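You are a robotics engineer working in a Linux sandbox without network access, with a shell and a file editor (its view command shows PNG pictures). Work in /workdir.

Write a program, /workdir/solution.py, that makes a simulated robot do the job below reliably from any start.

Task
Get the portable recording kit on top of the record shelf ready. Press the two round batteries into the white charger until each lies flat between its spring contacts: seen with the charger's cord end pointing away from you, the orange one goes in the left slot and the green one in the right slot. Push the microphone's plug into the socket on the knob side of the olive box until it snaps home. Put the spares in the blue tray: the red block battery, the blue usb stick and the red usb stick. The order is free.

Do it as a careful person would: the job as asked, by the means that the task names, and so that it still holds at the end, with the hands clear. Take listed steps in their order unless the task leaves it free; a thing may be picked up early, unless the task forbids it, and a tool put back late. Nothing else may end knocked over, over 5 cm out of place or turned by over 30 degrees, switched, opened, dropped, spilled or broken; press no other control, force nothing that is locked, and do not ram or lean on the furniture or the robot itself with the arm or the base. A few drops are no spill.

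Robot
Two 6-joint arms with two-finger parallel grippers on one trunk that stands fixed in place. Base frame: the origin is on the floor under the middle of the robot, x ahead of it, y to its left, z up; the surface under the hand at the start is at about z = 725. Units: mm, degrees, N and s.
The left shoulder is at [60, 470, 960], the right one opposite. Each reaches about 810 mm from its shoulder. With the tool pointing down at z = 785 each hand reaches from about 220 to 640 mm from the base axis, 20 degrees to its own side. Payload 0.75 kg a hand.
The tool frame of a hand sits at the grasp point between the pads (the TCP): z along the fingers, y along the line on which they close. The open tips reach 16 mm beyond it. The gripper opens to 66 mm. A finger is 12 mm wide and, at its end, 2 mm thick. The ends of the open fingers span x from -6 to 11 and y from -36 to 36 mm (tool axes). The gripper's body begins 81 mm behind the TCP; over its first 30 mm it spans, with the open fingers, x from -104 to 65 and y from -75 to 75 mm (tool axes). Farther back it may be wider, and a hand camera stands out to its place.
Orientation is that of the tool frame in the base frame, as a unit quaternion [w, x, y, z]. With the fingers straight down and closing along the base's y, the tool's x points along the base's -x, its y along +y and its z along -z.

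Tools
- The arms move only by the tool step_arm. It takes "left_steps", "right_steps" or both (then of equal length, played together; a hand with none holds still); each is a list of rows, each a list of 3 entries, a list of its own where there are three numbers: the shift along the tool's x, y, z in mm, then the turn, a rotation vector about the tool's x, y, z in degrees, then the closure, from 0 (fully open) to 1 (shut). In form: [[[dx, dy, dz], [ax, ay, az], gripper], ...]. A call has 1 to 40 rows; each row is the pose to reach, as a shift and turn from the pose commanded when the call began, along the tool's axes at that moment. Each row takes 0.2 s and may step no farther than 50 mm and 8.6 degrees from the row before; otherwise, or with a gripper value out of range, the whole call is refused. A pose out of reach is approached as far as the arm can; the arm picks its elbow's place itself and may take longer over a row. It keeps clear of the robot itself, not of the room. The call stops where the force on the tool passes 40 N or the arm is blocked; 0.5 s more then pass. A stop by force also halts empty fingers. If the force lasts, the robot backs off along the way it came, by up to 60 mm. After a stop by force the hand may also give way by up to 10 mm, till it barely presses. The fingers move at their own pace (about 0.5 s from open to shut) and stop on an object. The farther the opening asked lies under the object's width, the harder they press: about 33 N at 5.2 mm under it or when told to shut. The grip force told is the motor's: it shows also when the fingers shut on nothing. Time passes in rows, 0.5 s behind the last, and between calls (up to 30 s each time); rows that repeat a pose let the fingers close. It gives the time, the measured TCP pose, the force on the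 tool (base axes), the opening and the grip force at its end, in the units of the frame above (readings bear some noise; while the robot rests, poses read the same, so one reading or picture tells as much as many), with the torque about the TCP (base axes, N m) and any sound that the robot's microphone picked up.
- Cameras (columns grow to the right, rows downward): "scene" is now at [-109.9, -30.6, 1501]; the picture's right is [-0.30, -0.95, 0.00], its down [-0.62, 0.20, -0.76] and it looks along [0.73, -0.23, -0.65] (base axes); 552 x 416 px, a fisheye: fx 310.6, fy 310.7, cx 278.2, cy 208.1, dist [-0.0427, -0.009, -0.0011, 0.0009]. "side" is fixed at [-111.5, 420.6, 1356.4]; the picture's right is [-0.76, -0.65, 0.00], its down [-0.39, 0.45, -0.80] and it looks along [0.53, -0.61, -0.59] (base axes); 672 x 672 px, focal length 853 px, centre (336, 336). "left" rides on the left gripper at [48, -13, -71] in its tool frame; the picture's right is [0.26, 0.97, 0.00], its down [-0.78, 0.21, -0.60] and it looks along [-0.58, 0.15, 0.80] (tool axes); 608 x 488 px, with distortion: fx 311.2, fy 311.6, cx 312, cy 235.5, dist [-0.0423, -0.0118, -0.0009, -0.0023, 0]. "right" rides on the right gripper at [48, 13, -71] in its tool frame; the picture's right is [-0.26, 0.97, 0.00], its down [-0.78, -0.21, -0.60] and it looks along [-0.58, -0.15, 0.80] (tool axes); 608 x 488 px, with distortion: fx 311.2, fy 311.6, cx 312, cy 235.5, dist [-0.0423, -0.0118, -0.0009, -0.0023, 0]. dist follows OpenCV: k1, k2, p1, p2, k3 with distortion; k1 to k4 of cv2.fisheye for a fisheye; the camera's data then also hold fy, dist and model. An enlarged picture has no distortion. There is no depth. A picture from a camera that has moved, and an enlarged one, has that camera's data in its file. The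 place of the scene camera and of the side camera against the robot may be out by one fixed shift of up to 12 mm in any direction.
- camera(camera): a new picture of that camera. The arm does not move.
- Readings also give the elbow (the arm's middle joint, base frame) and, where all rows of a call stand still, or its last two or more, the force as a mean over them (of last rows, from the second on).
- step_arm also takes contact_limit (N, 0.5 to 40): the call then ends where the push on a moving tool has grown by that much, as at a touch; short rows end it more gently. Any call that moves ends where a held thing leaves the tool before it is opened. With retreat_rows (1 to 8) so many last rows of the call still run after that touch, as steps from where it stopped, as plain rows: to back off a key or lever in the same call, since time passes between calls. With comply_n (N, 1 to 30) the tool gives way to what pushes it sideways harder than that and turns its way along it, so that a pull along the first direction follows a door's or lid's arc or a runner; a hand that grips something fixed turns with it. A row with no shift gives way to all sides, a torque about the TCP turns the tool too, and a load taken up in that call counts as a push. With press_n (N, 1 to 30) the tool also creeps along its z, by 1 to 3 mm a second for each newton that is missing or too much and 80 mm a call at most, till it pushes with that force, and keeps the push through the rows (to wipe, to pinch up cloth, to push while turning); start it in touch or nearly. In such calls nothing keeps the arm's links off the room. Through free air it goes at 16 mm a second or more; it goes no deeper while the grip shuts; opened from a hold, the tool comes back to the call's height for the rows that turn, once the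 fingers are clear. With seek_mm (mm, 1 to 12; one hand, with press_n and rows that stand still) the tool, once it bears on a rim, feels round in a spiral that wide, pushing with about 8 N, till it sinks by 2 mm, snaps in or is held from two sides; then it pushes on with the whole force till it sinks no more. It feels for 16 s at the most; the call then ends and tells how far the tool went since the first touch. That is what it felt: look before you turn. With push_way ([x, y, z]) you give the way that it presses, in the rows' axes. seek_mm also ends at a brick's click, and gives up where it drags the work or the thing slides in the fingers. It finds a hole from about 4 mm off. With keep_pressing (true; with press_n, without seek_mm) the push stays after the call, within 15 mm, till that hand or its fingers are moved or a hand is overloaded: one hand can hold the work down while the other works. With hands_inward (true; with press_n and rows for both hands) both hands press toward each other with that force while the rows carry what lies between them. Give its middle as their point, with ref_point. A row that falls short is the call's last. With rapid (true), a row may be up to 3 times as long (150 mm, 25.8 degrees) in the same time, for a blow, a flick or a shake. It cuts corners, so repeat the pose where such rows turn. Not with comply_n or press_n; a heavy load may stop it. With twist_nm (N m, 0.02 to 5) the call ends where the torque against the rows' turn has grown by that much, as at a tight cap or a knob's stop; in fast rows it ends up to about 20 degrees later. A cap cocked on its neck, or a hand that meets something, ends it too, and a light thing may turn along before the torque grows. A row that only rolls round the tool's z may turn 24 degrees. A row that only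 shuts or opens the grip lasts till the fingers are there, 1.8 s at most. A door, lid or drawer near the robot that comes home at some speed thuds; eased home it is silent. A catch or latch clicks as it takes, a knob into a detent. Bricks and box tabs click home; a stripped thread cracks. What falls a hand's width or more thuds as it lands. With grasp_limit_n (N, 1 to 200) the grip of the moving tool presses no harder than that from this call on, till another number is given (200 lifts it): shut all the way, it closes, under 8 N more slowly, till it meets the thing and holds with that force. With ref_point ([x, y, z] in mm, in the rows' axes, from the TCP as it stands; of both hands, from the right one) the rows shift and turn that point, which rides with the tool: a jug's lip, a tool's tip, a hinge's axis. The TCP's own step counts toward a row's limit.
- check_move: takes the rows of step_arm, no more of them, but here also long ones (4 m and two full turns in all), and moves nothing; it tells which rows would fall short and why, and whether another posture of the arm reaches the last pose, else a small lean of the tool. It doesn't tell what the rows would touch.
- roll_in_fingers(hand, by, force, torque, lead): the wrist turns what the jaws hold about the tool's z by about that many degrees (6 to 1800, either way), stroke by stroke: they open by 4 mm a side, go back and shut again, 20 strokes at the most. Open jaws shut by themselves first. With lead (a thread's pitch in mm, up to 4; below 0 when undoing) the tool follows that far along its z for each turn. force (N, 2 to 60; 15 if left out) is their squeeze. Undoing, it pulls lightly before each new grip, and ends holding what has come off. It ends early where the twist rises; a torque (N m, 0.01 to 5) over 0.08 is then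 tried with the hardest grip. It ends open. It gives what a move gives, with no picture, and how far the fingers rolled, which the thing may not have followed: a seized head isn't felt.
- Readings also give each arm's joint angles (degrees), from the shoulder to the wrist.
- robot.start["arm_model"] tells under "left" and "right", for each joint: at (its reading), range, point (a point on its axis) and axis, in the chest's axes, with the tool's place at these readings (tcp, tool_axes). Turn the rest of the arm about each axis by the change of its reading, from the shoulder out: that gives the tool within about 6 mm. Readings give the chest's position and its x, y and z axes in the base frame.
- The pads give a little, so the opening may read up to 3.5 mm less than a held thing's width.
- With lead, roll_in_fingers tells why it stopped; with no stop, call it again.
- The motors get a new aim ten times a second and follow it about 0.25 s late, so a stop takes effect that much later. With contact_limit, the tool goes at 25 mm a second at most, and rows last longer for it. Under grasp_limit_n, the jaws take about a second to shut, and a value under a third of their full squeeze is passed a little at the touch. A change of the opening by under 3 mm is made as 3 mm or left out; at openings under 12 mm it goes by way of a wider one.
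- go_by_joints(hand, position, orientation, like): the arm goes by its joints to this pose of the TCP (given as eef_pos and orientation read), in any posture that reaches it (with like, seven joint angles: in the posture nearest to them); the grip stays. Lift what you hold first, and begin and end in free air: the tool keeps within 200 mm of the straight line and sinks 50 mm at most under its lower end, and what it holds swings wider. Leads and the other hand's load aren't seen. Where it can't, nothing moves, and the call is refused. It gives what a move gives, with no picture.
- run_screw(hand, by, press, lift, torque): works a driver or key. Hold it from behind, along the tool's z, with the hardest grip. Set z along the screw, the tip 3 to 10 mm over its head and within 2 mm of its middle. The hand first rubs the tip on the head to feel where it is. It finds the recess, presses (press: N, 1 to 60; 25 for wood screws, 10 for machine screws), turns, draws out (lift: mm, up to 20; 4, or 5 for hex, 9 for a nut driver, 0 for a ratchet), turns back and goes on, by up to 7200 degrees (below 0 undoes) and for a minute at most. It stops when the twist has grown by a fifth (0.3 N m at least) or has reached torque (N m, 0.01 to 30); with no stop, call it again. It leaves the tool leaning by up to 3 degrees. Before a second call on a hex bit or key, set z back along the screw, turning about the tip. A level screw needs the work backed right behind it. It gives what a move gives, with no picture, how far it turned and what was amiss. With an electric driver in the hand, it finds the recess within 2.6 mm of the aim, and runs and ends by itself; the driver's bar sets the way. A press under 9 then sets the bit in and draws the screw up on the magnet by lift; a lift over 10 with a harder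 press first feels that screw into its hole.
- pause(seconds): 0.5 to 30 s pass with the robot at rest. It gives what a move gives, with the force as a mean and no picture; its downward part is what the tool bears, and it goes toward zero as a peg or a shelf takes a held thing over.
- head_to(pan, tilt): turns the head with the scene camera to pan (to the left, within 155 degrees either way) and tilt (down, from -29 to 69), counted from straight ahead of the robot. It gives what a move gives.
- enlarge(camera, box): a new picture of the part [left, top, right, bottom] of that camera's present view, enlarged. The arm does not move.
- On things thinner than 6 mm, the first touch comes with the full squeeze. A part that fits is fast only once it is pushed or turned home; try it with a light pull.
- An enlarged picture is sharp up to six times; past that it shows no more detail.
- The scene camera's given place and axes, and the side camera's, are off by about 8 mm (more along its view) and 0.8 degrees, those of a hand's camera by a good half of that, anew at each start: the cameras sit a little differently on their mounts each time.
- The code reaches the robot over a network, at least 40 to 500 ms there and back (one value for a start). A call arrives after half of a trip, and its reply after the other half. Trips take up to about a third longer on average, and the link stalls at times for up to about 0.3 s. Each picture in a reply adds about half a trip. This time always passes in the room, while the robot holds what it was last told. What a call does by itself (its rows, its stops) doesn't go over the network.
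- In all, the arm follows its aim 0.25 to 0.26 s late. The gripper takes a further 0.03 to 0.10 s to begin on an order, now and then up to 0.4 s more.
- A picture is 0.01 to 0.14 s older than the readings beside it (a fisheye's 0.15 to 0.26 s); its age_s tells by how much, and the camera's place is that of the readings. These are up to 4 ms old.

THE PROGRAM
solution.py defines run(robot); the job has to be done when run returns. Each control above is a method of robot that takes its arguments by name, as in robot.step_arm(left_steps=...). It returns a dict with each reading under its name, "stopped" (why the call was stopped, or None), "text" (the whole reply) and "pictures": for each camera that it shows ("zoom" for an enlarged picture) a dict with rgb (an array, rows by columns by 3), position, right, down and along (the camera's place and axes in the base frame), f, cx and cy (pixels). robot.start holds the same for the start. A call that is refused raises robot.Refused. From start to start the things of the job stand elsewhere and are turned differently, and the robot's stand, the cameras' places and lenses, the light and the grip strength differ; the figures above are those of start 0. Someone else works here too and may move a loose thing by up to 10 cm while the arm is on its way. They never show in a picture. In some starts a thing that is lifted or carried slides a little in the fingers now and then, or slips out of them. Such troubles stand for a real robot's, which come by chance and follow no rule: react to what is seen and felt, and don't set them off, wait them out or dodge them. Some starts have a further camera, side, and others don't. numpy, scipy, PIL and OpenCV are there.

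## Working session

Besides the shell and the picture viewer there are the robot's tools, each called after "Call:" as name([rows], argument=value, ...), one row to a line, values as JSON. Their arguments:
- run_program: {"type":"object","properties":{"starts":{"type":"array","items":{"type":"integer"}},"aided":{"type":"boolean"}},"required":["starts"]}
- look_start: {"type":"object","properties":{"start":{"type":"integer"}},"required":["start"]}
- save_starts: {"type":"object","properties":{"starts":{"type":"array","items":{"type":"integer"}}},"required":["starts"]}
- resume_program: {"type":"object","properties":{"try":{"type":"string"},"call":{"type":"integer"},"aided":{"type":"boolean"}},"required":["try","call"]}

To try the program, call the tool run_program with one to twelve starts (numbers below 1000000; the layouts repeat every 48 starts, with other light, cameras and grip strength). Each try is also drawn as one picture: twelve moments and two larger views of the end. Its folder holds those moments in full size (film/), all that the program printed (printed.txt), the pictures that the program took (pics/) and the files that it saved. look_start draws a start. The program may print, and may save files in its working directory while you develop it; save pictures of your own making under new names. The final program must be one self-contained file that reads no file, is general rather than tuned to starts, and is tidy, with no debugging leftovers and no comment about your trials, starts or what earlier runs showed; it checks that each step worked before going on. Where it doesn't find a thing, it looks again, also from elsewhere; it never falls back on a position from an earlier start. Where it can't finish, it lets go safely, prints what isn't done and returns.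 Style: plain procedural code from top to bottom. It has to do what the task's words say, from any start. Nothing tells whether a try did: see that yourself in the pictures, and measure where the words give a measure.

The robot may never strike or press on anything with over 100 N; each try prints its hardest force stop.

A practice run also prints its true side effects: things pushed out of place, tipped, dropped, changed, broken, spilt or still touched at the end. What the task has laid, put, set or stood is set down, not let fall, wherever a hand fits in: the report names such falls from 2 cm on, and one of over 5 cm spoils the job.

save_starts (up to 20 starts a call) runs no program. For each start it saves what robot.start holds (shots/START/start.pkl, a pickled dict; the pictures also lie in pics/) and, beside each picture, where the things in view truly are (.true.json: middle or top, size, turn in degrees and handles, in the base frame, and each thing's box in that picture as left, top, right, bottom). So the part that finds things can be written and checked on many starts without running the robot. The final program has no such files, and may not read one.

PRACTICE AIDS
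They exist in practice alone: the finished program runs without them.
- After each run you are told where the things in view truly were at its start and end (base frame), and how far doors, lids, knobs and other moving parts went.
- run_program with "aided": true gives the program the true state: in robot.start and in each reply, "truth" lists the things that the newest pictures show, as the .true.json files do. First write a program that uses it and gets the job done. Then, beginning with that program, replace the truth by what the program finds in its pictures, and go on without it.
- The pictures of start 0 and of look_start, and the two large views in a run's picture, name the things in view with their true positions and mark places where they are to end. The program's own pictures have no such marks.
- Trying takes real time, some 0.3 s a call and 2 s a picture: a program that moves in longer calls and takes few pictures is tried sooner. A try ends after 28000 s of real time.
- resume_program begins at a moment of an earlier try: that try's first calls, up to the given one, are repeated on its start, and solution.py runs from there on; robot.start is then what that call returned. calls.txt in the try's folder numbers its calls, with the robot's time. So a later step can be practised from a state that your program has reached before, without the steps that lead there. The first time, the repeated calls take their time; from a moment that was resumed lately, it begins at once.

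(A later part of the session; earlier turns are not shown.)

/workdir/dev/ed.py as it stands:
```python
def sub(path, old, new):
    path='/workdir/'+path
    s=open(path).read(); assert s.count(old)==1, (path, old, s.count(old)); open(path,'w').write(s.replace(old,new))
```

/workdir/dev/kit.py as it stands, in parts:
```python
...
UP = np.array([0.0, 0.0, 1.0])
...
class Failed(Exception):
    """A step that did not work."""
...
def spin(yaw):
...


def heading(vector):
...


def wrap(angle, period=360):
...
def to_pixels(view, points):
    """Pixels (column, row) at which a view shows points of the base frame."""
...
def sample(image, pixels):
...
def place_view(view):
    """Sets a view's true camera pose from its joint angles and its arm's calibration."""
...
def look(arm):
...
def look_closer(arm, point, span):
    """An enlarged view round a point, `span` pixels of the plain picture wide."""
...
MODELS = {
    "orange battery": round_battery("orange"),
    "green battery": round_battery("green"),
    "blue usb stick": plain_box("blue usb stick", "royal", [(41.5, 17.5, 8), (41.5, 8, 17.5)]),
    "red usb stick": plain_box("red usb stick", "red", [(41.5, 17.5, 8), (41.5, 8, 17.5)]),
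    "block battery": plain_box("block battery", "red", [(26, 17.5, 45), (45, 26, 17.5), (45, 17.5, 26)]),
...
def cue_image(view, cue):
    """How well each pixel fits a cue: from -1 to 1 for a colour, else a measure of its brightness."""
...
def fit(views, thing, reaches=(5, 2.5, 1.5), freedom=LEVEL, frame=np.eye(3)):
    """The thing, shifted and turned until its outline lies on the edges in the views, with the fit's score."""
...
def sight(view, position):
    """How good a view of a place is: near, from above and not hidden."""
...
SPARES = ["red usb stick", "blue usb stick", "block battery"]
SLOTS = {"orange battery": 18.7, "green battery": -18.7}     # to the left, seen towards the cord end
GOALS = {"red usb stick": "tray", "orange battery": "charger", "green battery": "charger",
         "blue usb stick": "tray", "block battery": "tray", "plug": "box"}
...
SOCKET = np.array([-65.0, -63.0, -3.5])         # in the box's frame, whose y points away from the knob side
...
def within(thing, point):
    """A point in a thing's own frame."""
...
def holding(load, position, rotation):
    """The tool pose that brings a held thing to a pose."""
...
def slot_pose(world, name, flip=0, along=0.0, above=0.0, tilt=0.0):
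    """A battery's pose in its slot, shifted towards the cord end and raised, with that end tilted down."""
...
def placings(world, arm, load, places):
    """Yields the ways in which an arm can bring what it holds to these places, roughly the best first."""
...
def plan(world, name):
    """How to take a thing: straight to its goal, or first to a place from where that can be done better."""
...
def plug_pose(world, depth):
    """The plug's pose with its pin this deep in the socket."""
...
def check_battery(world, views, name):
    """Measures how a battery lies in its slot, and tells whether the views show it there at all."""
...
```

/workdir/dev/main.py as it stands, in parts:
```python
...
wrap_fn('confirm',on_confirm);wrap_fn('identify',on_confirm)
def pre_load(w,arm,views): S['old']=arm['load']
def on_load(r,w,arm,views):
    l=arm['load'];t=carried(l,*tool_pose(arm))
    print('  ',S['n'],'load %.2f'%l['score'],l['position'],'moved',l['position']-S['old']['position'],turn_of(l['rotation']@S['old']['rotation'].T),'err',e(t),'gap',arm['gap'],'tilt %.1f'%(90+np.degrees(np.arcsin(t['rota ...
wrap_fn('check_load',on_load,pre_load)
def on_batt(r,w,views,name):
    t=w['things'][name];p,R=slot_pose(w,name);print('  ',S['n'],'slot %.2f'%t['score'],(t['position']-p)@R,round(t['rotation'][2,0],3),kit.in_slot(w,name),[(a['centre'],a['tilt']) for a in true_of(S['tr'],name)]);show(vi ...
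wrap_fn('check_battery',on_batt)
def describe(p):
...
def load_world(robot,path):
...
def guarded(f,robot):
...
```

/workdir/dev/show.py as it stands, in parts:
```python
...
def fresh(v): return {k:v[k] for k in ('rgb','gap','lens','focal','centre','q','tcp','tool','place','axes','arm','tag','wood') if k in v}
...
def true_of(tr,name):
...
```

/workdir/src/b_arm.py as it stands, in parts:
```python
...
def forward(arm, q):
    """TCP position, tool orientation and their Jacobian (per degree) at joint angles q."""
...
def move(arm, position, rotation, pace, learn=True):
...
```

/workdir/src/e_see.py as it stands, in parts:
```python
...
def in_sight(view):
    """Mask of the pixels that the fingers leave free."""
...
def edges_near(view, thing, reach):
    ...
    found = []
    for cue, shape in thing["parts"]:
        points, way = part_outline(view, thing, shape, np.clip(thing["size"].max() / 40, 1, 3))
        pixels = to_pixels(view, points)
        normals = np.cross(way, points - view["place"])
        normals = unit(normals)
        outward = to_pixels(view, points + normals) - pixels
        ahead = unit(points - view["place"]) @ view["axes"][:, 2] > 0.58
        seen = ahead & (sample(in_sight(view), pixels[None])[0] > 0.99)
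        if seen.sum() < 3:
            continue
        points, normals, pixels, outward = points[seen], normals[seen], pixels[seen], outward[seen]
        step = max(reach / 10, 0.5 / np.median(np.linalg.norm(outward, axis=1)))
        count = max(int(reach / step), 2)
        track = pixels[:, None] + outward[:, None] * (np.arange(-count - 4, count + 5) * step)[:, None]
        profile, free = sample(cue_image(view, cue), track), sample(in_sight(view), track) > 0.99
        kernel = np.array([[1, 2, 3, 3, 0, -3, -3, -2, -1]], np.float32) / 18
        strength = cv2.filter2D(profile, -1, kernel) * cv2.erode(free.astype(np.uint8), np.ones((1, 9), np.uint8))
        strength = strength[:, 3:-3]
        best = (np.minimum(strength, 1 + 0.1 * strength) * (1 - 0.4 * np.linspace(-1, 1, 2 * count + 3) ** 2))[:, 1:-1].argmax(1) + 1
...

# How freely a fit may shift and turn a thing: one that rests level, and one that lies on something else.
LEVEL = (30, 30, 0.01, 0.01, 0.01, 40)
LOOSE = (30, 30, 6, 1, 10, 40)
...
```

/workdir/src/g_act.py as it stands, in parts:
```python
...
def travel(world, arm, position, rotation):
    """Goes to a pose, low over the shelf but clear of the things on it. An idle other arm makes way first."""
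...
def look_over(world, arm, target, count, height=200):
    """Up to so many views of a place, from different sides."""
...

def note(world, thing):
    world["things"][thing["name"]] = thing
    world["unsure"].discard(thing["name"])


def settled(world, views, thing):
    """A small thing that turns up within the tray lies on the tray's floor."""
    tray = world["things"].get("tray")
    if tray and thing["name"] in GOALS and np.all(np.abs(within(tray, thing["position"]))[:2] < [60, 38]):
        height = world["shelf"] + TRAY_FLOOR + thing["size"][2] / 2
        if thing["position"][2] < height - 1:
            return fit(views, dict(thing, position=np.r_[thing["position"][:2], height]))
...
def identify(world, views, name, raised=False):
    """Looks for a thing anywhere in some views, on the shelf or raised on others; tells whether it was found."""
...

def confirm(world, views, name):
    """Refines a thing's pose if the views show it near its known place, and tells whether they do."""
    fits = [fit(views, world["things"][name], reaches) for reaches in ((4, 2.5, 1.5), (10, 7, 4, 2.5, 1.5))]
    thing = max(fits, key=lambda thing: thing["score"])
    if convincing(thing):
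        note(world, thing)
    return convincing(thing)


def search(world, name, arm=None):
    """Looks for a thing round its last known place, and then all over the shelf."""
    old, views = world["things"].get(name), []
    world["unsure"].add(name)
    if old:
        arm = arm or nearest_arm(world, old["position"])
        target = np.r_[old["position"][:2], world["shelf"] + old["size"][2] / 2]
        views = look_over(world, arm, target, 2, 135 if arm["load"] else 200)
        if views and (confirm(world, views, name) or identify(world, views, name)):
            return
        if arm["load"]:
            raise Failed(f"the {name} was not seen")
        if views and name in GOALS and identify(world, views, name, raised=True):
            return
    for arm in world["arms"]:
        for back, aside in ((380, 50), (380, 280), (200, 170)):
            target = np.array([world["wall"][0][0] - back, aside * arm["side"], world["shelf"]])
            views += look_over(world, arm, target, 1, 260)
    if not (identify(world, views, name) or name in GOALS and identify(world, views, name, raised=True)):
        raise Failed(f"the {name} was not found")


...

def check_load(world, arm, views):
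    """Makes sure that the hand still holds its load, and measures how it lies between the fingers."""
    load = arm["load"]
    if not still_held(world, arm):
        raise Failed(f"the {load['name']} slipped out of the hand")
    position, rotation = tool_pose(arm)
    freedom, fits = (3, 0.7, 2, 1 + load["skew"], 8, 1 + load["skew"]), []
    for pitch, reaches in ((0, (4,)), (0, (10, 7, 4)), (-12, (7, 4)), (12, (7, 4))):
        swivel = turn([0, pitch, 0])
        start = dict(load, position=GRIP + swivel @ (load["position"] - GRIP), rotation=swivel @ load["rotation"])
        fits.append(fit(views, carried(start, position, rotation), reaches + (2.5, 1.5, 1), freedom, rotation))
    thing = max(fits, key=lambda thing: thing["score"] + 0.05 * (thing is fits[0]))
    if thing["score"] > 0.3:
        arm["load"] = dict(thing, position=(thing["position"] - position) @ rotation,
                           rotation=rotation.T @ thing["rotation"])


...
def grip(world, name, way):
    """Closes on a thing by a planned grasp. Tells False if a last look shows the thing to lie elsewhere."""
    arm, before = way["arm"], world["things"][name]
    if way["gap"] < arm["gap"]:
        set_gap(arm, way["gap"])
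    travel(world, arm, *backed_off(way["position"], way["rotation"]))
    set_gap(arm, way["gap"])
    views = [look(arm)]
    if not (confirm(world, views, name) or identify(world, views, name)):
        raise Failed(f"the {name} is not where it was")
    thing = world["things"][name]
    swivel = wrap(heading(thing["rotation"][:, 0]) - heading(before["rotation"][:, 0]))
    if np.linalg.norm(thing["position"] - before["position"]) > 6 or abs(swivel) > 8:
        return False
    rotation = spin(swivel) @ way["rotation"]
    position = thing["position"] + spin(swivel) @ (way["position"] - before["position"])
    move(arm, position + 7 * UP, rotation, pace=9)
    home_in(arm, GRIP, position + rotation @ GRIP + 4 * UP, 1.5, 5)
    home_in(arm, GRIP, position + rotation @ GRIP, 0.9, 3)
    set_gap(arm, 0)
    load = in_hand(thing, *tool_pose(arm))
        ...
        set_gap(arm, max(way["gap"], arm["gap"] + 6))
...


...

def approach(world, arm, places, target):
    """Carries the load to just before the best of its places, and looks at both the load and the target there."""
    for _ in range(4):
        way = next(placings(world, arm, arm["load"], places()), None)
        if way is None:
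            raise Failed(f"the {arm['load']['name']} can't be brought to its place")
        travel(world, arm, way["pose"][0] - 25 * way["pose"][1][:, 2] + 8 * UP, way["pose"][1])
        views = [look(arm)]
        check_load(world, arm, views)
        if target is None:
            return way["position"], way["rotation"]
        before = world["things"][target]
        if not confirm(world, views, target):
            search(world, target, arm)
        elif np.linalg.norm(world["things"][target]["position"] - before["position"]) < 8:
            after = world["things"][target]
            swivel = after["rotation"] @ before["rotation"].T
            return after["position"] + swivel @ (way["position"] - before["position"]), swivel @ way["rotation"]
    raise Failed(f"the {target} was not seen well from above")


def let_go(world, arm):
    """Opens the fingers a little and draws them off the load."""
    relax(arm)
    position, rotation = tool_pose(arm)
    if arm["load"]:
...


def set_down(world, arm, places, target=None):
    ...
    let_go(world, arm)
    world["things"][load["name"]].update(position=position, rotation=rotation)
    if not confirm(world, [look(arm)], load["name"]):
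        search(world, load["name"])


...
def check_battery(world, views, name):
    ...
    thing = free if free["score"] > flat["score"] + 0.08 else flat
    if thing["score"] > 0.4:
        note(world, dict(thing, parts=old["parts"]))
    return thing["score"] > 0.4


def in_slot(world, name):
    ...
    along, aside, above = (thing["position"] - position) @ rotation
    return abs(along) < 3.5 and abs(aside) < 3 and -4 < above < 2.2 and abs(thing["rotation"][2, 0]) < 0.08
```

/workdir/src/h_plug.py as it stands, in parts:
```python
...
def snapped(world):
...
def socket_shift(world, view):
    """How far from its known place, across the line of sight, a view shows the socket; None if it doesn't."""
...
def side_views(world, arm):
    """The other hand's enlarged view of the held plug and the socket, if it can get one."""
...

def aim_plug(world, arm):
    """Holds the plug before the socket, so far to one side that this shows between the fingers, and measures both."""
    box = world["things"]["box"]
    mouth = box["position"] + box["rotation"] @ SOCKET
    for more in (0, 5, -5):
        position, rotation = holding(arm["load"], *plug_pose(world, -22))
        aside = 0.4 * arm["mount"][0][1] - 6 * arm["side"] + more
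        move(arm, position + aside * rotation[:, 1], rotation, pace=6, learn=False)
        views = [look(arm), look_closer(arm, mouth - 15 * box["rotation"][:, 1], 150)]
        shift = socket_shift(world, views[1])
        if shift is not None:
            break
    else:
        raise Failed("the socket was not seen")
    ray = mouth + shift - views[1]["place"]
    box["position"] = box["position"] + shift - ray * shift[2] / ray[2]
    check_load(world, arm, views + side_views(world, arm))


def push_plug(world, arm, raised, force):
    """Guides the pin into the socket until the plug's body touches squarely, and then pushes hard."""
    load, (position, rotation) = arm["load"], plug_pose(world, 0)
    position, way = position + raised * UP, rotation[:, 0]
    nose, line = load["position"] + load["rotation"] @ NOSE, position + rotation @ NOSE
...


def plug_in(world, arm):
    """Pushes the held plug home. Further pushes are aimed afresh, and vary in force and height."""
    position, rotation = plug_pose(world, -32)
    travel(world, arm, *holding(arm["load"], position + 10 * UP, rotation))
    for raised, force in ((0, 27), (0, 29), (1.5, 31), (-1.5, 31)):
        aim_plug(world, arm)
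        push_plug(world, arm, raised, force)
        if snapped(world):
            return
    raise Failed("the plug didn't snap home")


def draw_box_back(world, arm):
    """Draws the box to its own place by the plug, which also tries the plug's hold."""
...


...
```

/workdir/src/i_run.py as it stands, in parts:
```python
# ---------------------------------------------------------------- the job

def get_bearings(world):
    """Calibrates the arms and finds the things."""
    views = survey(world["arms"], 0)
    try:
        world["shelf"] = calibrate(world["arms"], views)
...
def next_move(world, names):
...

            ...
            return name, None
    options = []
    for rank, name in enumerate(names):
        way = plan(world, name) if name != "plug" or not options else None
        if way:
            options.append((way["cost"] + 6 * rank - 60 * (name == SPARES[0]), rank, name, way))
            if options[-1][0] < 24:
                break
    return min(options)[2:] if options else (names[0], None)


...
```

View /tmp/m.png

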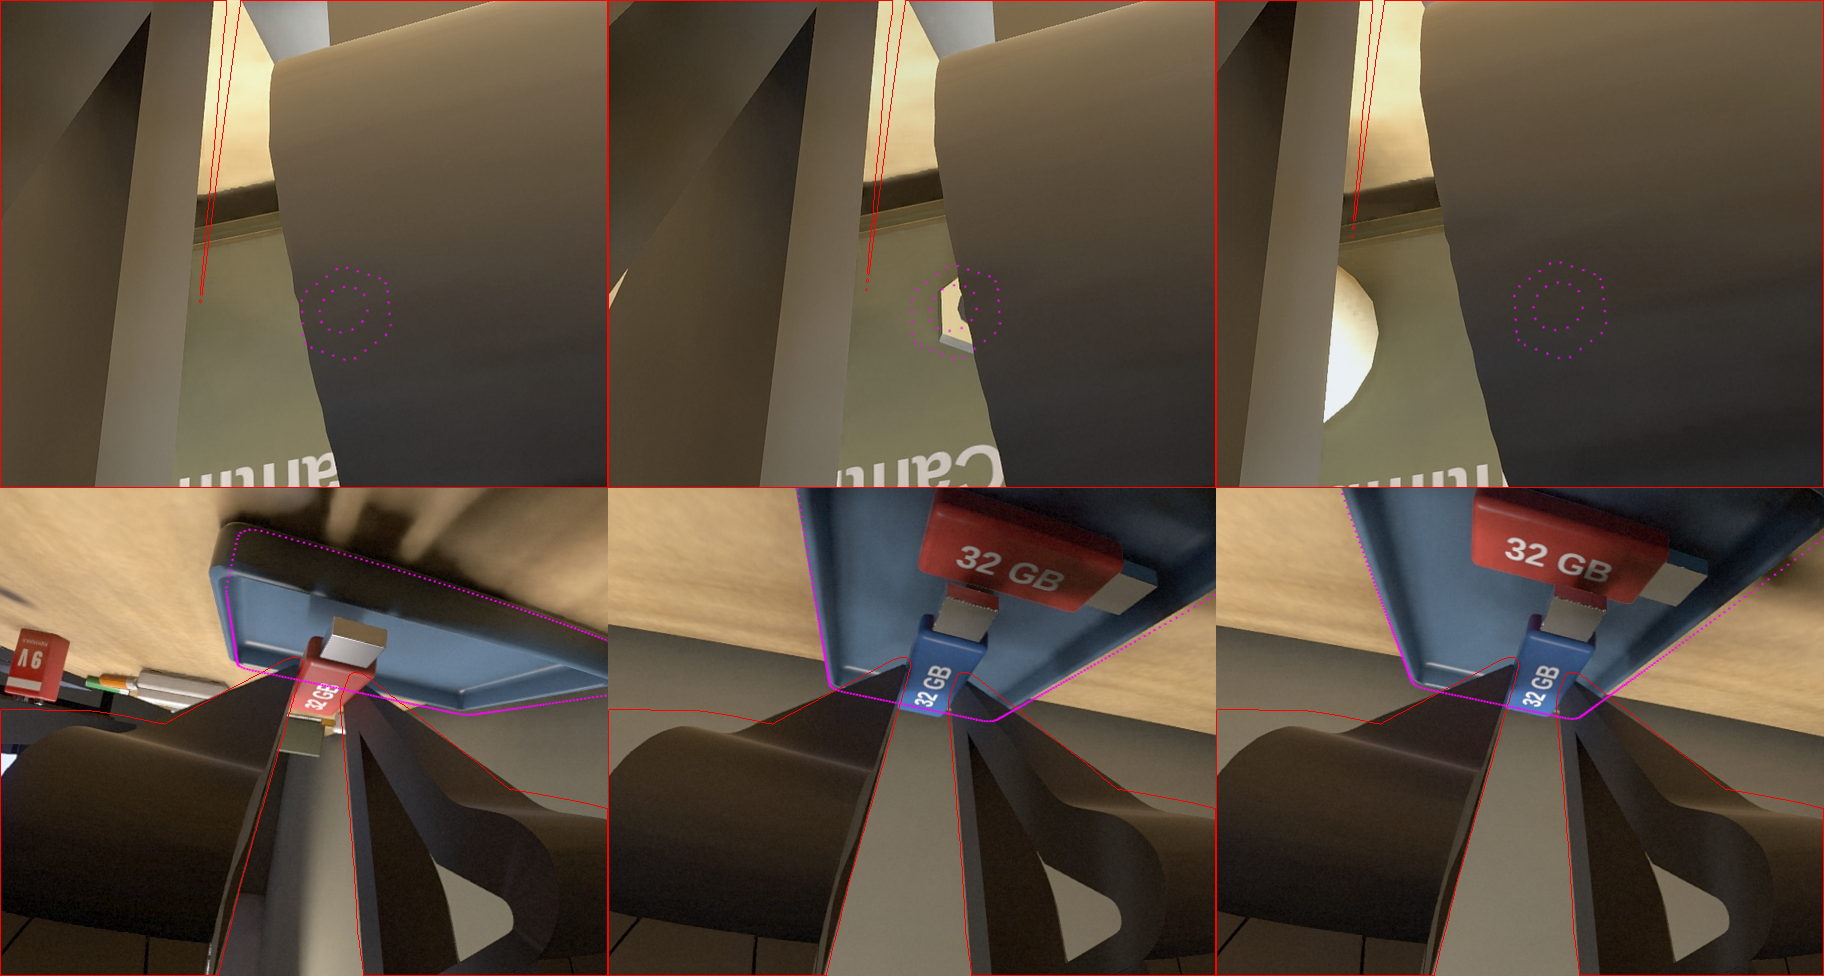

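```bash
cd /workdir && cat > dev/data.py <<'EOF'
from show import *
import glob
def run_views(run):
    """views of a run, all placed with the final calibration"""
    V=pickle.load(open(f'/workdir/runs/{run}/views.pkl','rb'))
    snaps=sorted(glob.glob(f'/workdir/runs/{run}/snap*.pkl'),key=lambda p:int(p.split('snap')[-1][:-4]))
    w=pickle.load(open(snaps[0],'rb'));arms={a['name']:a for a in w['arms']}
    out=[]
    for v in V:
        f=fresh(v);f['arm']=arms[v['arm']['name']];f['wood']=f['arm']['wood'];place_view(f);f.update(n=v['n'],truth=v['truth'],load=v['load']);out.append(f)
    return w,out
RUNS=['037_start5','037_start9','037_start14','041_start10','041_start25','041_start26','041_start34']
EOF
cat > dev/t35.py <<'EOF'
from data import *
ims=[]
for run,ns in (('041_start26',(126,186)),('041_start34',(218,298))):
    w,V=run_views(run)
    for v in V:
        if v['n'] in ns:
            T=max(true_of(v['truth'],'orange battery'),key=lambda t:t['centre'][0]);p=to_pixels(v,np.array(T['centre'])).astype(int)
            x,y=np.clip(p-80,0,[448,328]);c=lambda im:cv2.resize(im[y:y+160,x:x+160],(480,480),interpolation=cv2.INTER_CUBIC)
            ims.append(np.vstack([c(v['rgb'][...,::-1]),cv2.cvtColor(c((cue_image(v,'orange')*127+128).astype(np.uint8)),cv2.COLOR_GRAY2BGR)]))
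cv2.imwrite('/tmp/m.png',np.hstack(ims))
EOF
python3 dev/t35.py
```

```text
(no output)
```

View /tmp/m.png

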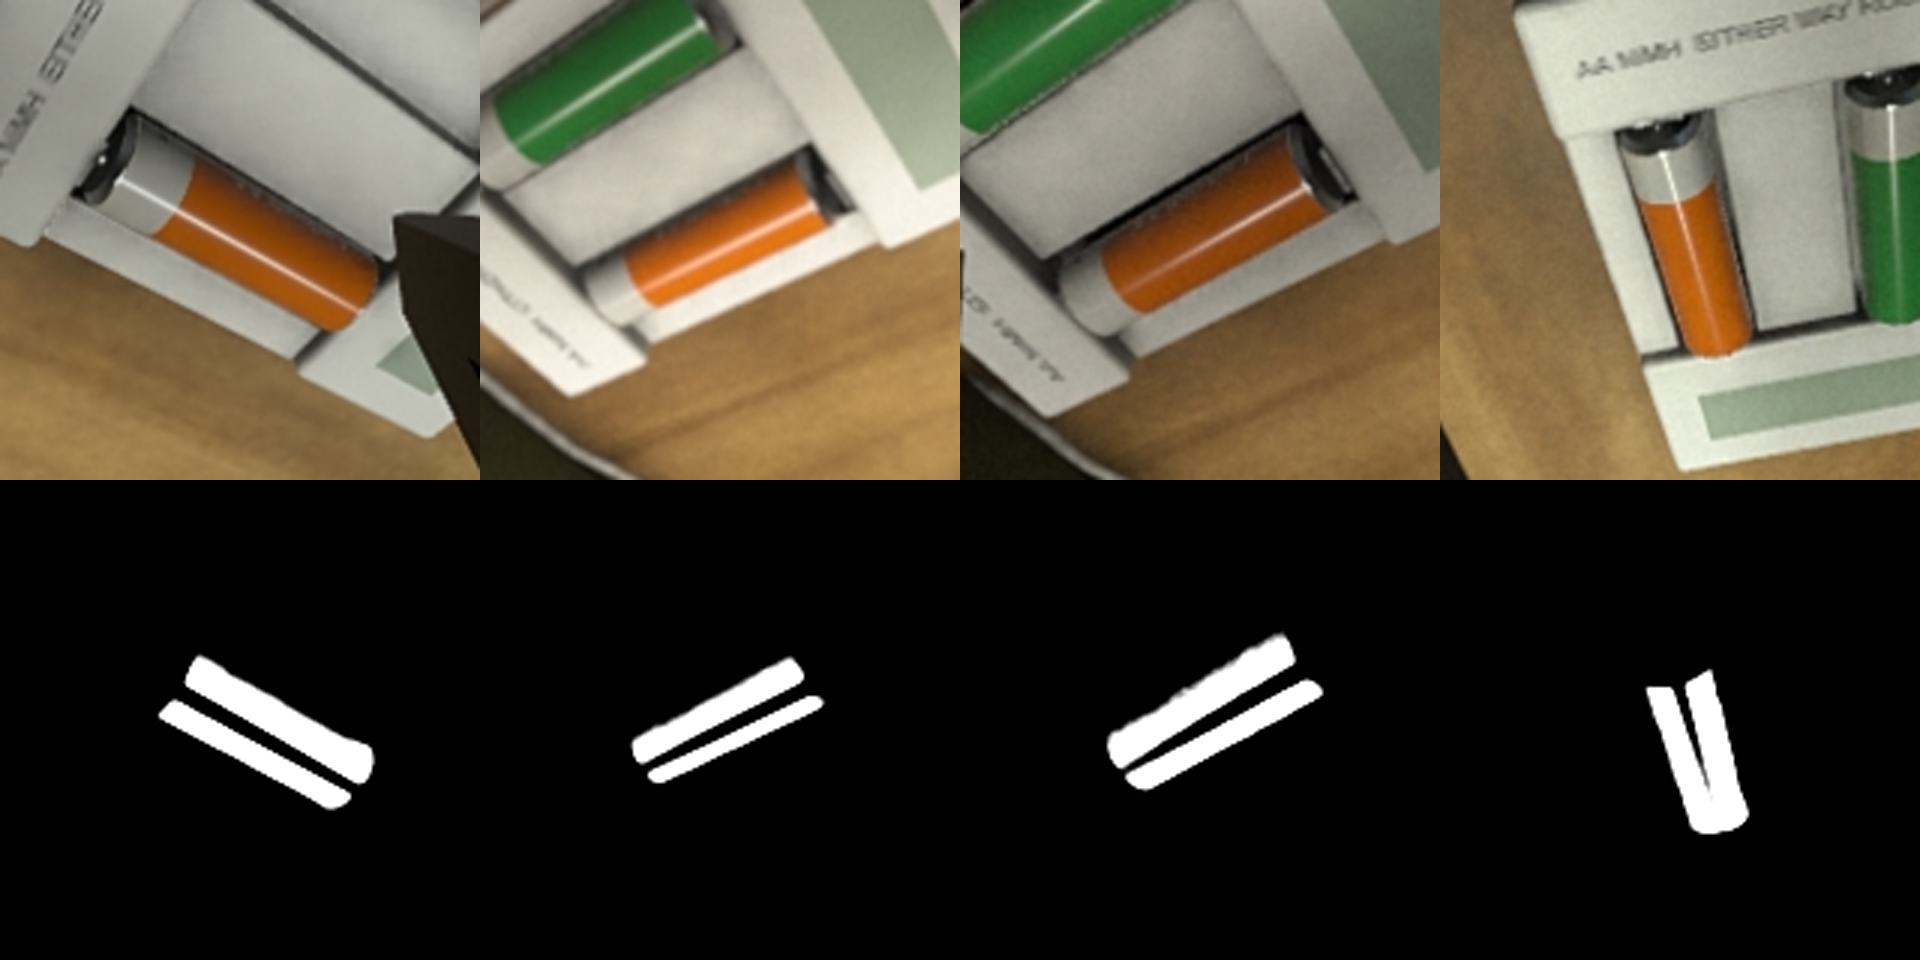

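```bash
cd /workdir && cat > dev/t36.py <<'EOF'
from data import *
import kit
old_edges=kit.edges_near
def rim_only(view,thing,reach):
    return [e[e[:,2]>thing['position'][2]+5] for e in old_edges(view,thing,reach)]
rng=np.random.default_rng(0)
for run in RUNS:
    w,V=run_views(run)
    t0=[v for v in V if v['n']<50]
    tr={}
    for v in t0:
        for t in v['truth']:
            if 'centre' in t: tr[(t['name'],tuple(t['centre']))]=t
    tr=list(tr.values())
    off=np.mean([err(w['things'][n],tr)[:3] for n in('blue usb stick','red usb stick')],0)
    groups=[('survey',sorted(t0,key=lambda v:-sight(v,w['things']['tray']['position']))[:4],true_of(tr,'tray')[0])]
    for v in V:
        T=true_of(v['truth'],'tray')
        if v['n']>50 and T and v['arm']['name']=='left' and v['rgb'].shape[0]==488 and np.linalg.norm((v['tcp']-T[0]['centre'])[:2])<90 and v['load'] and v['load']['name'] in SPARES: groups.append((v['n'],[v],T[0]))
    for tag,vs,T in groups[:7]:
        out=[]
        for f in (old_edges,rim_only):
            kit.edges_near=f
            start=dict(MODELS['tray'][0],position=np.r_[(T['centre']+off)[:2]+[1.5,-1],w['shelf']+7],rotation=spin(T['yaw']+.5))
            fits=[kit.fit(vs,start,r) for r in((4,2.5,1.5),(10,7,4,2.5,1.5))];t=max(fits,key=lambda t:t['score'])
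            out.append('%.2f %.2f %s'%(t['score'],t['doubt'],np.round(np.r_[(t['position']-T['centre']-off)[:2],wrap(heading(t['rotation'][:,0])-T['yaw'],180)],1)))
        print(run,tag,' | '.join(out))
EOF
python3 dev/t36.py
```

```text
037_start5 survey 0.72 0.13 [-0.7  0.6 -0.4] | 0.96 0.14 [-0.8  0.4 -0.4]
037_start5 126 0.80 0.25 [-0.2 -0.5 -0.4] | 0.73 0.87 [-0.5 -3.2 -0.7]
037_start5 147 0.72 0.27 [ 0.4 -1.3 -0.2] | 0.75 0.54 [ 0.5  0.7 -0.1]
037_start9 survey 0.69 0.12 [-0.3  0.1  0.5] | 0.96 0.13 [-0.4  0.2  0.4]
037_start9 126 0.78 0.26 [-0.6 -0.  -0.5] | 0.75 0.46 [-0.6 -0.9  0.5]
037_start9 148 0.77 0.44 [-0.4 -0.5  0.4] | 0.76 0.85 [-0.5 -0.5  0.4]
037_start14 survey 0.58 0.15 [ 0.1  0.6 -0.2] | 0.87 0.17 [-1.5 -0.1 -0.1]
037_start14 59 0.81 0.23 [-0.9 -1.1 -0.2] | 0.77 0.61 [ 1.3 -5.2 -1. ]
037_start14 79 0.66 30.00 [0.3 1.4 0.2] | 0.66 30.00 [0.3 1.4 0.2]
037_start14 81 0.71 0.32 [-0.5  0.3 -0.8] | 0.66 0.40 [-1.5  1.   0.6]
037_start14 83 0.67 1.07 [3.4 3.1 0.3] | 0.67 1.07 [3.4 3.1 0.3]
037_start14 85 0.72 0.22 [-0.3 -0.8  0. ] | 0.78 0.42 [-1.3  1.  -0.2]
037_start14 172 0.43 0.33 [ 2.1 -6.  -2.2] | 0.34 0.95 [-2.7  2.5 -0.1]
041_start10 survey 0.60 0.14 [ 3.1  0.  -0.6] | 0.95 0.18 [-0.9  0.  -0.4]
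041_start10 61 0.54 0.54 [-1.9 -5.8 -0.6] | 0.72 1.31 [-1.2  1.4 -0.7]
041_start10 63 0.47 0.69 [ 2.   0.6 -0.2] | 0.64 1.22 [ 0.1  0.6 -0.5]
041_start10 65 0.62 0.31 [ 0.7  0.2 -0.4] | 0.62 3.93 [-2.1  0.5 -0.4]
041_start10 67 0.33 1.13 [-0.1  6.7 -0.5] | 0.49 1.13 [-0.1  6.7 -0.5]
041_start10 69 0.50 0.30 [ 2.1  0.9 -0.3] | 0.66 0.85 [-2.4  1.4 -0.4]
041_start10 71 0.60 0.29 [-0.1 -0.2 -0.3] | 0.60 0.43 [ 0.1 -0.2 -0.3]
041_start25 survey 0.77 0.11 [-0.6  0.1 -0.6] | 0.94 0.15 [-0.7  0.1 -0.6]
041_start25 60 0.71 0.77 [ 0.3  0.3 -0.4] | 0.73 0.77 [ 0.3  0.3 -0.4]
041_start25 113 0.72 0.29 [ 3.1 -0.4 -1. ] | 0.79 0.49 [-0.1 -0.8 -1.6]
041_start25 133 0.70 0.25 [ 2.6 -0.5 -0.6] | 0.68 0.53 [ 0.1 -0.4 -1.2]
041_start26 survey 0.52 0.13 [ 2.1 -0.6 -0.6] | 0.96 0.14 [-1.1 -0.7 -0.4]
041_start26 61 0.56 0.30 [ 5.8 -0.1 -1.7] | 0.53 0.70 [-1.6  0.9 -0.5]
041_start26 83 0.57 0.34 [-1.1  0.4 -0.3] | 0.57 0.34 [-1.1  0.4 -0.3]
041_start26 142 0.54 0.92 [-0.7 -3.3  0.9] | 0.54 0.92 [-0.7 -3.3  0.9]
041_start34 survey 0.77 0.14 [-1.3  0.  -0.3] | 0.97 0.15 [-1.4 -0.  -0.4]
041_start34 77 0.71 0.38 [0.2 0.3 0.2] | 0.74 0.73 [0.2 0.2 0.2]
041_start34 98 0.77 0.31 [-0.5 -0.2 -0.8] | 0.73 0.41 [-0.4 -0.4 -0.5]
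041_start34 119 0.67 1.19 [-1.1 -0.7 -0.2] | 0.67 1.19 [-1.1 -0.7 -0.2]
041_start34 121 0.82 0.34 [-0.5 -0.6 -0.1] | 0.82 0.34 [-0.5 -0.6 -0.1]
041_start34 123 0.77 0.37 [-0.5 -0.3 -0.4] | 0.77 0.37 [-0.5 -0.3 -0.4]
041_start34 125 0.75 0.62 [-0.5 -0.4 -0.2] | 0.75 0.62 [-0.5 -0.4 -0.2]
```

```bash
cd /workdir && cat > dev/t37.py <<'EOF'
from data import *
import kit
old=kit.cue_image
def closed(k):
    def f(view,cue):
        if cue in('orange','green'):
            if (cue,k) not in view: view[(cue,k)]=cv2.morphologyEx(old(view,cue),cv2.MORPH_CLOSE,cv2.getStructuringElement(cv2.MORPH_ELLIPSE,(k,k)))
            return view[(cue,k)]
        return old(view,cue)
    return f
for run in RUNS:
    w,V=run_views(run)
    lines=open(f'runs/{run}/printed.txt').read().split('\n')
    ns=sorted({int(l.split()[0]) for l in lines if ' slot ' in l})[:3]
    for n in ns:
        vs=[v for v in V if v['n']<=n][-2:]
        C=true_of(vs[-1]['truth'],'charger')[0]
        c0=w['things']['charger'];ch=fit(vs,dict(c0,position=np.r_[np.array(C['centre'][:2])+(c0['position']-[t for v in V for t in true_of(v['truth'],'charger')][0]['centre'])[:2],c0['position'][2]],rotation=spin(C['yaw']+90)),(6,4,2.5,1.5))
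        for name in SLOTS:
            p,R=slot_pose(dict(things=dict(charger=ch)),name)
            T=min(true_of(vs[-1]['truth'],name),key=lambda t:np.linalg.norm(t['centre']-p))
            if np.linalg.norm((T['centre']-p)[:2])>14: continue
            out=[]
            for f in (old,closed(7)):
                kit.cue_image=f
                ww=dict(things={'charger':ch,name:dict(MODELS[name][0],position=p,rotation=spin(T['yaw']))},unsure=set())
                ok=check_battery(ww,vs,name);t=ww['things'][name]
                out.append('%s %.2f %s %.2f'%(ok,t.get('score',0),np.round((t['position']-p)@R,1),t['rotation'][2,0]))
            print(run,n,name[:3],T['centre'][2],' | '.join(out))
EOF
python3 dev/t37.py
```

```text
037_start5 80 ora 750.0 True 0.70 [-0.   1.8  0. ] -0.00 | True 0.70 [-0.1  1.8  0. ] -0.00
037_start5 111 ora 750.0 True 0.65 [0.4 1.6 0. ] -0.00 | True 0.66 [0.4 1.6 0. ] -0.00
037_start5 111 gre 750.0 True 0.88 [ 0.  -1.5  0. ] -0.00 | True 0.88 [ 0.  -1.5  0. ] -0.00
037_start5 421 ora 750.0 True 0.69 [-0.1  1.4 -0. ] 0.00 | True 0.68 [-0.1  1.4 -0. ] 0.00
037_start5 421 gre 750.0 True 0.90 [-0.2 -1.6  0. ] -0.00 | True 0.90 [-0.2 -1.6  0. ] -0.00
037_start9 81 ora 750.0 True 0.74 [ 0.4 -0.1 -0. ] 0.00 | True 0.76 [ 0.4 -0.1 -0. ] 0.00
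037_start9 110 ora 750.0 True 0.66 [ 0.6  0.1 -0. ] 0.00 | True 0.66 [ 0.5  0.1 -0. ] 0.00
037_start9 110 gre 750.0 True 0.90 [0.1 0.5 0. ] -0.00 | True 0.90 [0.1 0.5 0. ] -0.00
037_start9 282 ora 750.0 True 0.76 [ 0.1 -0.1 -0. ] 0.00 | True 0.76 [ 0.1 -0.1 -0. ] 0.00
037_start9 282 gre 750.0 True 0.93 [0.  0.5 0. ] -0.00 | True 0.93 [0.  0.5 0. ] -0.00
037_start14 125 ora 750.0 True 0.59 [0.2 1.3 0. ] 0.00 | True 0.67 [1.1 1.2 0.5] 0.05
037_start14 159 ora 750.0 True 0.61 [ 0.6  0.4 -0. ] 0.00 | True 0.60 [ 0.4  0.4 -0. ] 0.00
037_start14 159 gre 750.0 True 0.94 [-0.8  0.7  0. ] -0.00 | True 0.94 [-0.8  0.7  0. ] -0.00
041_start10 114 gre 750.0 True 0.89 [1.3 0.9 0. ] -0.00 | True 0.89 [1.3 0.9 0. ] -0.00
041_start10 143 ora 750.0 True 0.74 [-1.2  1.7  0. ] -0.00 | True 0.74 [-1.2  1.7  0. ] -0.00
041_start10 143 gre 750.0 True 0.89 [ 0.8  1.  -0. ] -0.00 | True 0.89 [ 0.8  1.  -0. ] -0.00
041_start10 264 ora 750.0 True 0.52 [-0.8 -0.7 -0. ] 0.00 | True 0.54 [-0.8 -0.7 -0. ] 0.00
041_start10 264 gre 756.0 True 0.88 [0.9 0.9 6.2] -0.21 | True 0.88 [0.9 0.9 6.2] -0.21
041_start25 100 gre 750.0 True 0.88 [0.9 1.1 0. ] -0.00 | True 0.89 [0.9 1.1 0. ] -0.00
041_start25 172 ora 750.0 True 0.77 [-0.2  1.3 -0. ] 0.00 | True 0.78 [-0.2  1.3 -0. ] 0.00
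041_start25 172 gre 750.0 True 0.85 [ 0.7 -1.4  0. ] -0.00 | True 0.85 [ 0.7 -1.4  0. ] -0.00
041_start25 244 ora 750.0 True 0.67 [-0.2  1.1  0. ] -0.00 | True 0.70 [-0.2  1.1  0. ] -0.00
041_start25 244 gre 750.0 True 0.91 [ 0.7 -1.6  0. ] -0.00 | True 0.92 [ 0.7 -1.6  0. ] -0.00
041_start26 126 ora 750.0 True 0.47 [ 0.  -0.7 -0. ] 0.00 | True 0.46 [-0.  -0.7 -0. ] 0.00
041_start26 186 ora 750.0 True 0.41 [ 0.8 -1.  -0. ] 0.00 | True 0.49 [ 2.6  1.4 -3.3] -0.09
041_start26 186 gre 750.0 True 0.86 [-0.3 -0.7  0. ] 0.00 | True 0.86 [-0.3 -0.7  0. ] 0.00
041_start26 601 ora 750.0 True 0.65 [ 0.8 -0.6 -0. ] 0.00 | True 0.66 [ 0.8 -0.6 -0. ] 0.00
041_start26 601 gre 750.0 True 0.74 [-1.  -1.1  0. ] 0.00 | True 0.73 [-1.  -1.1  0. ] 0.00
041_start34 167 gre 750.0 True 0.90 [ 0.9 -0.2  0. ] -0.00 | True 0.90 [ 0.9 -0.2  0. ] -0.00
041_start34 218 ora 750.0 True 0.46 [ 0.9 -0.1  0. ] 0.00 | True 0.46 [ 0.8 -0.1  0. ] 0.00
041_start34 218 gre 750.0 True 0.86 [ 1.1 -0.4  0. ] -0.00 | True 0.86 [ 1.1 -0.4  0. ] -0.00
041_start34 298 ora 750.0 True 0.67 [ 0.7  0.2 -0. ] 0.00 | True 0.69 [ 0.7  0.2 -0. ] 0.00
041_start34 298 gre 750.0 True 0.85 [ 0.3 -0.2  0. ] -0.00 | True 0.86 [ 0.3 -0.2  0. ] -0.00
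```

```bash
cd /workdir && cat > dev/t38.py <<'EOF'
from data import *
import kit
res={}
for run in RUNS:
    w,V=run_views(run)
    lines=open(f'runs/{run}/printed.txt').read().split('\n')
    ns=sorted({int(l.split()[0]) for l in lines if ' slot ' in l})[:3]
    for n in ns:
        vs=[v for v in V if v['n']<=n][-2:]
        C=true_of(vs[-1]['truth'],'charger')[0]
        c0=w['things']['charger'];ch=fit(vs,dict(c0,position=np.r_[np.array(C['centre'][:2])+(c0['position']-[t for v in V for t in true_of(v['truth'],'charger')][0]['centre'])[:2],c0['position'][2]],rotation=spin(C['yaw']+90)),(6,4,2.5,1.5))
        for name in SLOTS:
            p,R=slot_pose(dict(things=dict(charger=ch)),name)
            T=min(true_of(vs[-1]['truth'],name),key=lambda t:np.linalg.norm(t['centre']-p))
            if np.linalg.norm((T['centre']-p)[:2])>14 or T['centre'][2]>751: continue
            p,R=slot_pose(dict(things=dict(charger=ch)),name,0 if spin(T['yaw'])[:,0]@R[:,0]>0 else 180)
            for r,x0,x1 in [(6.3,-24.3,12.5),(6,-24.3,12.5),(5.7,-24.3,12.5),(5.7,-23.8,12.2),(5.4,-23.8,12.2)]:
                s=dict(MODELS[name][0],position=p,rotation=R,parts=[(name.split()[0],('sleeve',x0,x1,r))])
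                a=fit(vs,s,(3,2,1.5),(2,2,.3,.01,.5,2),R);b=fit(vs,s,(8,5,2.5,1.5),(10,10,10,.01,20,20),R)
                res.setdefault((name,r,x0),[]).append((a['score'],b['score']-a['score'],(b['position']-p)[2],b['rotation'][2,0]))
for k,v in res.items():
    v=np.array(v);print(k,'score min %.2f mean %.2f'%(v[:,0].min(),v[:,0].mean()),'free gain max %.2f'%v[:,1].max(),'z',v[:,2].min().round(1),v[:,2].max().round(1),'tilt',np.abs(v[:,3]).max().round(2))
EOF
python3 dev/t38.py
```

```text
('orange battery', 6.3, -24.3) score min 0.41 mean 0.63 free gain max 0.08 z -2.9 0.6 tilt 0.08
('orange battery', 6, -24.3) score min 0.41 mean 0.72 free gain max 0.18 z -4.2 1.9 tilt 0.1
('orange battery', 5.7, -24.3) score min 0.50 mean 0.77 free gain max 0.15 z -3.0 3.4 tilt 0.09
('orange battery', 5.7, -23.8) score min 0.54 mean 0.80 free gain max 0.13 z -2.5 3.0 tilt 0.04
('orange battery', 5.4, -23.8) score min 0.64 mean 0.74 free gain max 0.25 z -0.7 3.8 tilt 0.07
('green battery', 6.3, -24.3) score min 0.74 mean 0.88 free gain max 0.06 z 0.5 2.5 tilt 0.04
('green battery', 6, -24.3) score min 0.51 mean 0.69 free gain max 0.37 z 1.3 3.4 tilt 0.06
('green battery', 5.7, -24.3) score min 0.48 mean 0.55 free gain max 0.23 z 1.7 4.6 tilt 0.09
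('green battery', 5.7, -23.8) score min 0.50 mean 0.54 free gain max 0.24 z 1.8 4.8 tilt 0.04
('green battery', 5.4, -23.8) score min 0.38 mean 0.52 free gain max 0.20 z 1.8 6.2 tilt 0.06
```

```bash
cd /workdir/dev && python3 - <<'EOF'
from ed import sub
sub('src/e_see.py','''        seen = ahead & (sample(in_sight(view), pixels[None])[0] > 0.99)
''','''        seen = ahead & (sample(in_sight(view), pixels[None])[0] > 0.99)
        if thing["name"] == "tray":                    # only its rim shows well; its outer walls lie in shadow
            seen &= points[:, 2] > thing["position"][2] + 5
''')
sub('src/e_see.py','''# How freely a fit may shift and turn a thing: one that rests level, and one that lies on something else.
''','''# How freely a fit may shift and turn a thing: hardly at all, as it rests level, and as it lies on something else.
STEADY = (0.15, 0.15, 0.01, 0.01, 0.01, 0.15)
''')
sub('src/g_act.py','''def note(world, thing):
    world["things"][thing["name"]] = thing
    world["unsure"].discard(thing["name"])
''','''def note(world, thing):
    """Keeps the pose of a thing that has been seen. What lies in it has moved along."""
    old = world["things"].get(thing["name"], thing)
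    swivel = spin(wrap(heading(thing["rotation"][:, 0]) - heading(old["rotation"][:, 0]), 180))
    for other in world["things"].values():
        if GOALS.get(other["name"]) == old["name"] and all(np.abs(within(old, other["position"])[:2]) < old["size"][:2] / 2):
            other.update(position=thing["position"] + swivel @ (other["position"] - old["position"]),
                         rotation=swivel @ other["rotation"])
    world["things"][thing["name"]] = thing
    world["unsure"].discard(thing["name"])
''')
sub('src/g_act.py','''def confirm(world, views, name):''','''def confirm(world, views, name, freedom=LEVEL):''')
sub('src/g_act.py','''    fits = [fit(views, world["things"][name], reaches) for reaches in''','''    fits = [fit(views, world["things"][name], reaches, freedom) for reaches in''')
sub('src/g_act.py','''def search(world, name, arm=None):''','''def recognise(world, views, name):
    """Looks for a thing in its slot, at its known place and anywhere else on the shelf."""
    return (name in SLOTS and "charger" in world["things"] and check_battery(world, views, name)
            or confirm(world, views, name) or identify(world, views, name))


def search(world, name, arm=None):''')
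sub('src/g_act.py','''        if views and (confirm(world, views, name) or identify(world, views, name)):''','''        if views and recognise(world, views, name):''')
sub('src/g_act.py','''    views = [look(arm)]
    if not (confirm(world, views, name) or identify(world, views, name)):''','''    if not recognise(world, [look(arm)], name):''')
sub('src/g_act.py','''def check_load(world, arm, views):''','''def check_load(world, arm, views, pitches=()):''')
sub('src/g_act.py','''    for pitch, reaches in ((0, (4,)), (0, (10, 7, 4)), (-12, (7, 4)), (12, (7, 4))):''','''    for pitch, reaches in [(0, (4,)), (0, (10, 7, 4))] + [(pitch, (7, 4)) for pitch in pitches]:''')
s=open('/workdir/src/g_act.py').read()
a=s.index('def approach('); b=s.index('def let_go(')
s=s[:a]+'''def approach(world, arm, places, target):
    """Carries the load to just before the best of its places, and looks at both the load and the target there."""
    sure = target is None
    for _ in range(4):
        way = next(placings(world, arm, arm["load"], places()), None)
        if way is None:
            raise Failed(f"the {arm['load']['name']} can't be brought to its place")
        travel(world, arm, way["pose"][0] - 25 * way["pose"][1][:, 2] + 8 * UP, way["pose"][1])
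        views = [look(arm)]
        check_load(world, arm, views)
        if sure:
            return way["position"], way["rotation"]
        before = world["things"][target]
        seen = confirm(world, views, target, STEADY if target == "tray" else LEVEL)
        if not seen:
            search(world, target, arm)
        after = world["things"][target]
        sure = np.linalg.norm(after["position"] - before["position"]) < 8
        if seen and sure:
            swivel = after["rotation"] @ before["rotation"].T
            return after["position"] + swivel @ (way["position"] - before["position"]), swivel @ way["rotation"]
    raise Failed(f"the {target} doesn't stay in one place")


'''+s[b:]
open('/workdir/src/g_act.py','w').write(s)
sub('src/g_act.py','''    world["things"][load["name"]].update(position=position, rotation=rotation)
    if not confirm(world, [look(arm)], load["name"]):
        search(world, load["name"])
''','''    views = [look(arm)]
    if target:
        views += look_over(world, arm, world["things"][target]["position"], 1, 190)
        if not confirm(world, views, target):
            search(world, target)
    world["things"][load["name"]].update(position=position, rotation=rotation)
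    if not confirm(world, views, load["name"]):
        search(world, load["name"])
''')
sub('src/g_act.py','''    if thing["score"] > 0.4:
        note(world, dict(thing, parts=old["parts"]))
    return thing["score"] > 0.4
''','''    seen = thing["score"] > (0.3 if thing is flat else 0.45)
    if seen:
        note(world, dict(thing, parts=old["parts"]))
    return seen
''')
sub('src/g_act.py','''    return abs(along) < 3.5 and abs(aside) < 3 and -4 < above < 2.2 and abs(thing["rotation"][2, 0]) < 0.08''','''    return abs(along) < 4 and abs(aside) < 3.5 and -5 < above + 25 * abs(thing["rotation"][2, 0]) < 3.2''')
sub('src/i_run.py','''    options = []
    for rank, name in enumerate(names):
        way = plan(world, name) if name != "plug" or not options else None
        if way:
            options.append((way["cost"] + 6 * rank - 15 * (name == SPARES[0]), rank, name, way))
            if options[-1][0] < 24:
                break
    return min(options)[2:] if options else (names[0], None)
''','''    options = []
    for name in names:
        way = plan(world, name) if name != "plug" or not options else None
        if way:
            options.append((way["cost"] + WAITING.get(name, 0), name, way))
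            if options[-1][0] < 28:
                break
    return min(options)[1:] if options else (names[0], None)
''')
sub('src/i_run.py','''# ---------------------------------------------------------------- the job
''','''# ---------------------------------------------------------------- the job

# The tall block battery would stand in the hand's way in the tray, above all to the far red stick.
WAITING = {"red usb stick": -60, "block battery": 45}

''')
s=open('/workdir/src/h_plug.py').read()
a=s.index('def aim_plug'); b=s.index('def push_plug')
s=s[:a]+'''def aim_plug(world, arm):
    """Measures the socket from above, where the fingers don't hide it, and then the plug as it is held before it."""
    box = world["things"]["box"]
    mouth = box["position"] + box["rotation"] @ SOCKET
    for depth, aside in ((18, 27), (10, 40)):
        position, rotation = plug_pose(world, depth)
        travel(world, arm, *holding(arm["load"], position + rotation @ [0, aside * arm["side"], 55], rotation))
        view = look_closer(arm, mouth, 100)
        shift = socket_shift(world, view)
        if shift is not None:
            break
    else:
        raise Failed("the socket was not seen")
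    ray = mouth + shift - view["place"]
    box["position"] = box["position"] + shift - ray * shift[2] / ray[2]
    travel(world, arm, *holding(arm["load"], *plug_pose(world, -22)))
    check_load(world, arm, [look(arm)] + side_views(world, arm), (-12, 12))


'''+s[b:]
a=s.index('def plug_in'); b=s.index('def draw_box_back')
s=s[:a]+'''def plug_in(world, arm):
    """Pushes the held plug home. Further pushes vary along the side view's line of sight, where the aim is least sure."""
    for bias, force in ((0, 27), (0, 29), (1.1, 31), (-1.1, 31)):
        aim_plug(world, arm)
        push_plug(world, arm, np.array([0, -arm["side"], 1]) * bias, force)
        if snapped(world):
            return
        move(arm, *holding(arm["load"], *plug_pose(world, -22)), pace=6, learn=False)
    raise Failed("the plug didn't snap home")


'''+s[b:]
open('/workdir/src/h_plug.py','w').write(s)
sub('src/h_plug.py','def push_plug(world, arm, raised, force):','def push_plug(world, arm, bias, force):')
sub('src/h_plug.py','position, way = position + raised * UP, rotation[:, 0]','position, way = position + rotation @ bias, rotation[:, 0]')
sub('dev/main.py','def pre_load(w,arm,views):','def pre_load(w,arm,views,*a):')
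sub('dev/main.py','def on_load(r,w,arm,views):','def on_load(r,w,arm,views,*a):')
sub('dev/main.py','''def on_batt(r,w,views,name):
''','''def on_batt(r,w,views,name):
    if not r: return
''')
EOF
cd .. && sh dev/build.sh && grep -n 'plug_in' runs/041_start*/printed.txt | head; cat > dev/res_plug.py <<'EOF'
import sys,glob
sys.path.insert(0,'/workdir/dev')
from main import *
def find(robot):
    """the saved state that matches the resumed moment"""
    best=[]
    for path in glob.glob('/workdir/runs/03[7-9]_*/snap*.pkl')+glob.glob('/workdir/runs/0[4-9]*_*/snap*.pkl'):
        w=pickle.load(open(path,'rb'))
        if len(w['arms'])<2: continue
        d=sum(np.linalg.norm(forward(a,a['q'])[0]-robot.start[a['name']+'_eef_pos']) for a in w['arms'])
        best.append((round(d,1),path))
    print(min(best));return load_world(robot,min(best)[1])
def go(robot):
    w=find(robot)
    for a in w['arms']: kit.look(a)
    kit.plug_in(w,w['arms'][1])
    kit.draw_box_back(w,w['arms'][1])
def run(robot): guarded(go,robot)
EOF
cp dev/res_plug.py solution.py
```

```text
runs/041_start10/printed.txt:91:   332 plug_in
runs/041_start25/printed.txt:47:   206 plug_in
runs/041_start26/printed.txt:101:   394 plug_in
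runs/041_start26/printed.txt:112:   438 plug_in
runs/041_start26/printed.txt:123:   480 plug_in
runs/041_start26/printed.txt:134:   520 plug_in
runs/041_start26/printed.txt:145:   564 plug_in
runs/041_start34/printed.txt:55:   255 plug_inTraceback (most recent call last):
  File "<stdin>", line 88, in <module>
  File "/workdir/dev/ed.py", line 3, in sub
    s=open(path).read(); assert s.count(old)==1, (path, old, s.count(old)); open(path,'w').write(s.replace(old,new))
                                ^^^^^^^^^^^^^^^
AssertionError: ('/workdir/src/i_run.py', '    options = []\n    for rank, name in enumerate(names):\n        way = plan(world, name) if name != "plug" or not options else None\n        if way:\n            options.append((way["cost"] + 6 * rank - 15 * (name == SPARES[0]), rank, name, way))\n            if options[-1][0] < 24:\n                break\n    return min(options)[2:] if options else (names[0], None)\n', 0)
```

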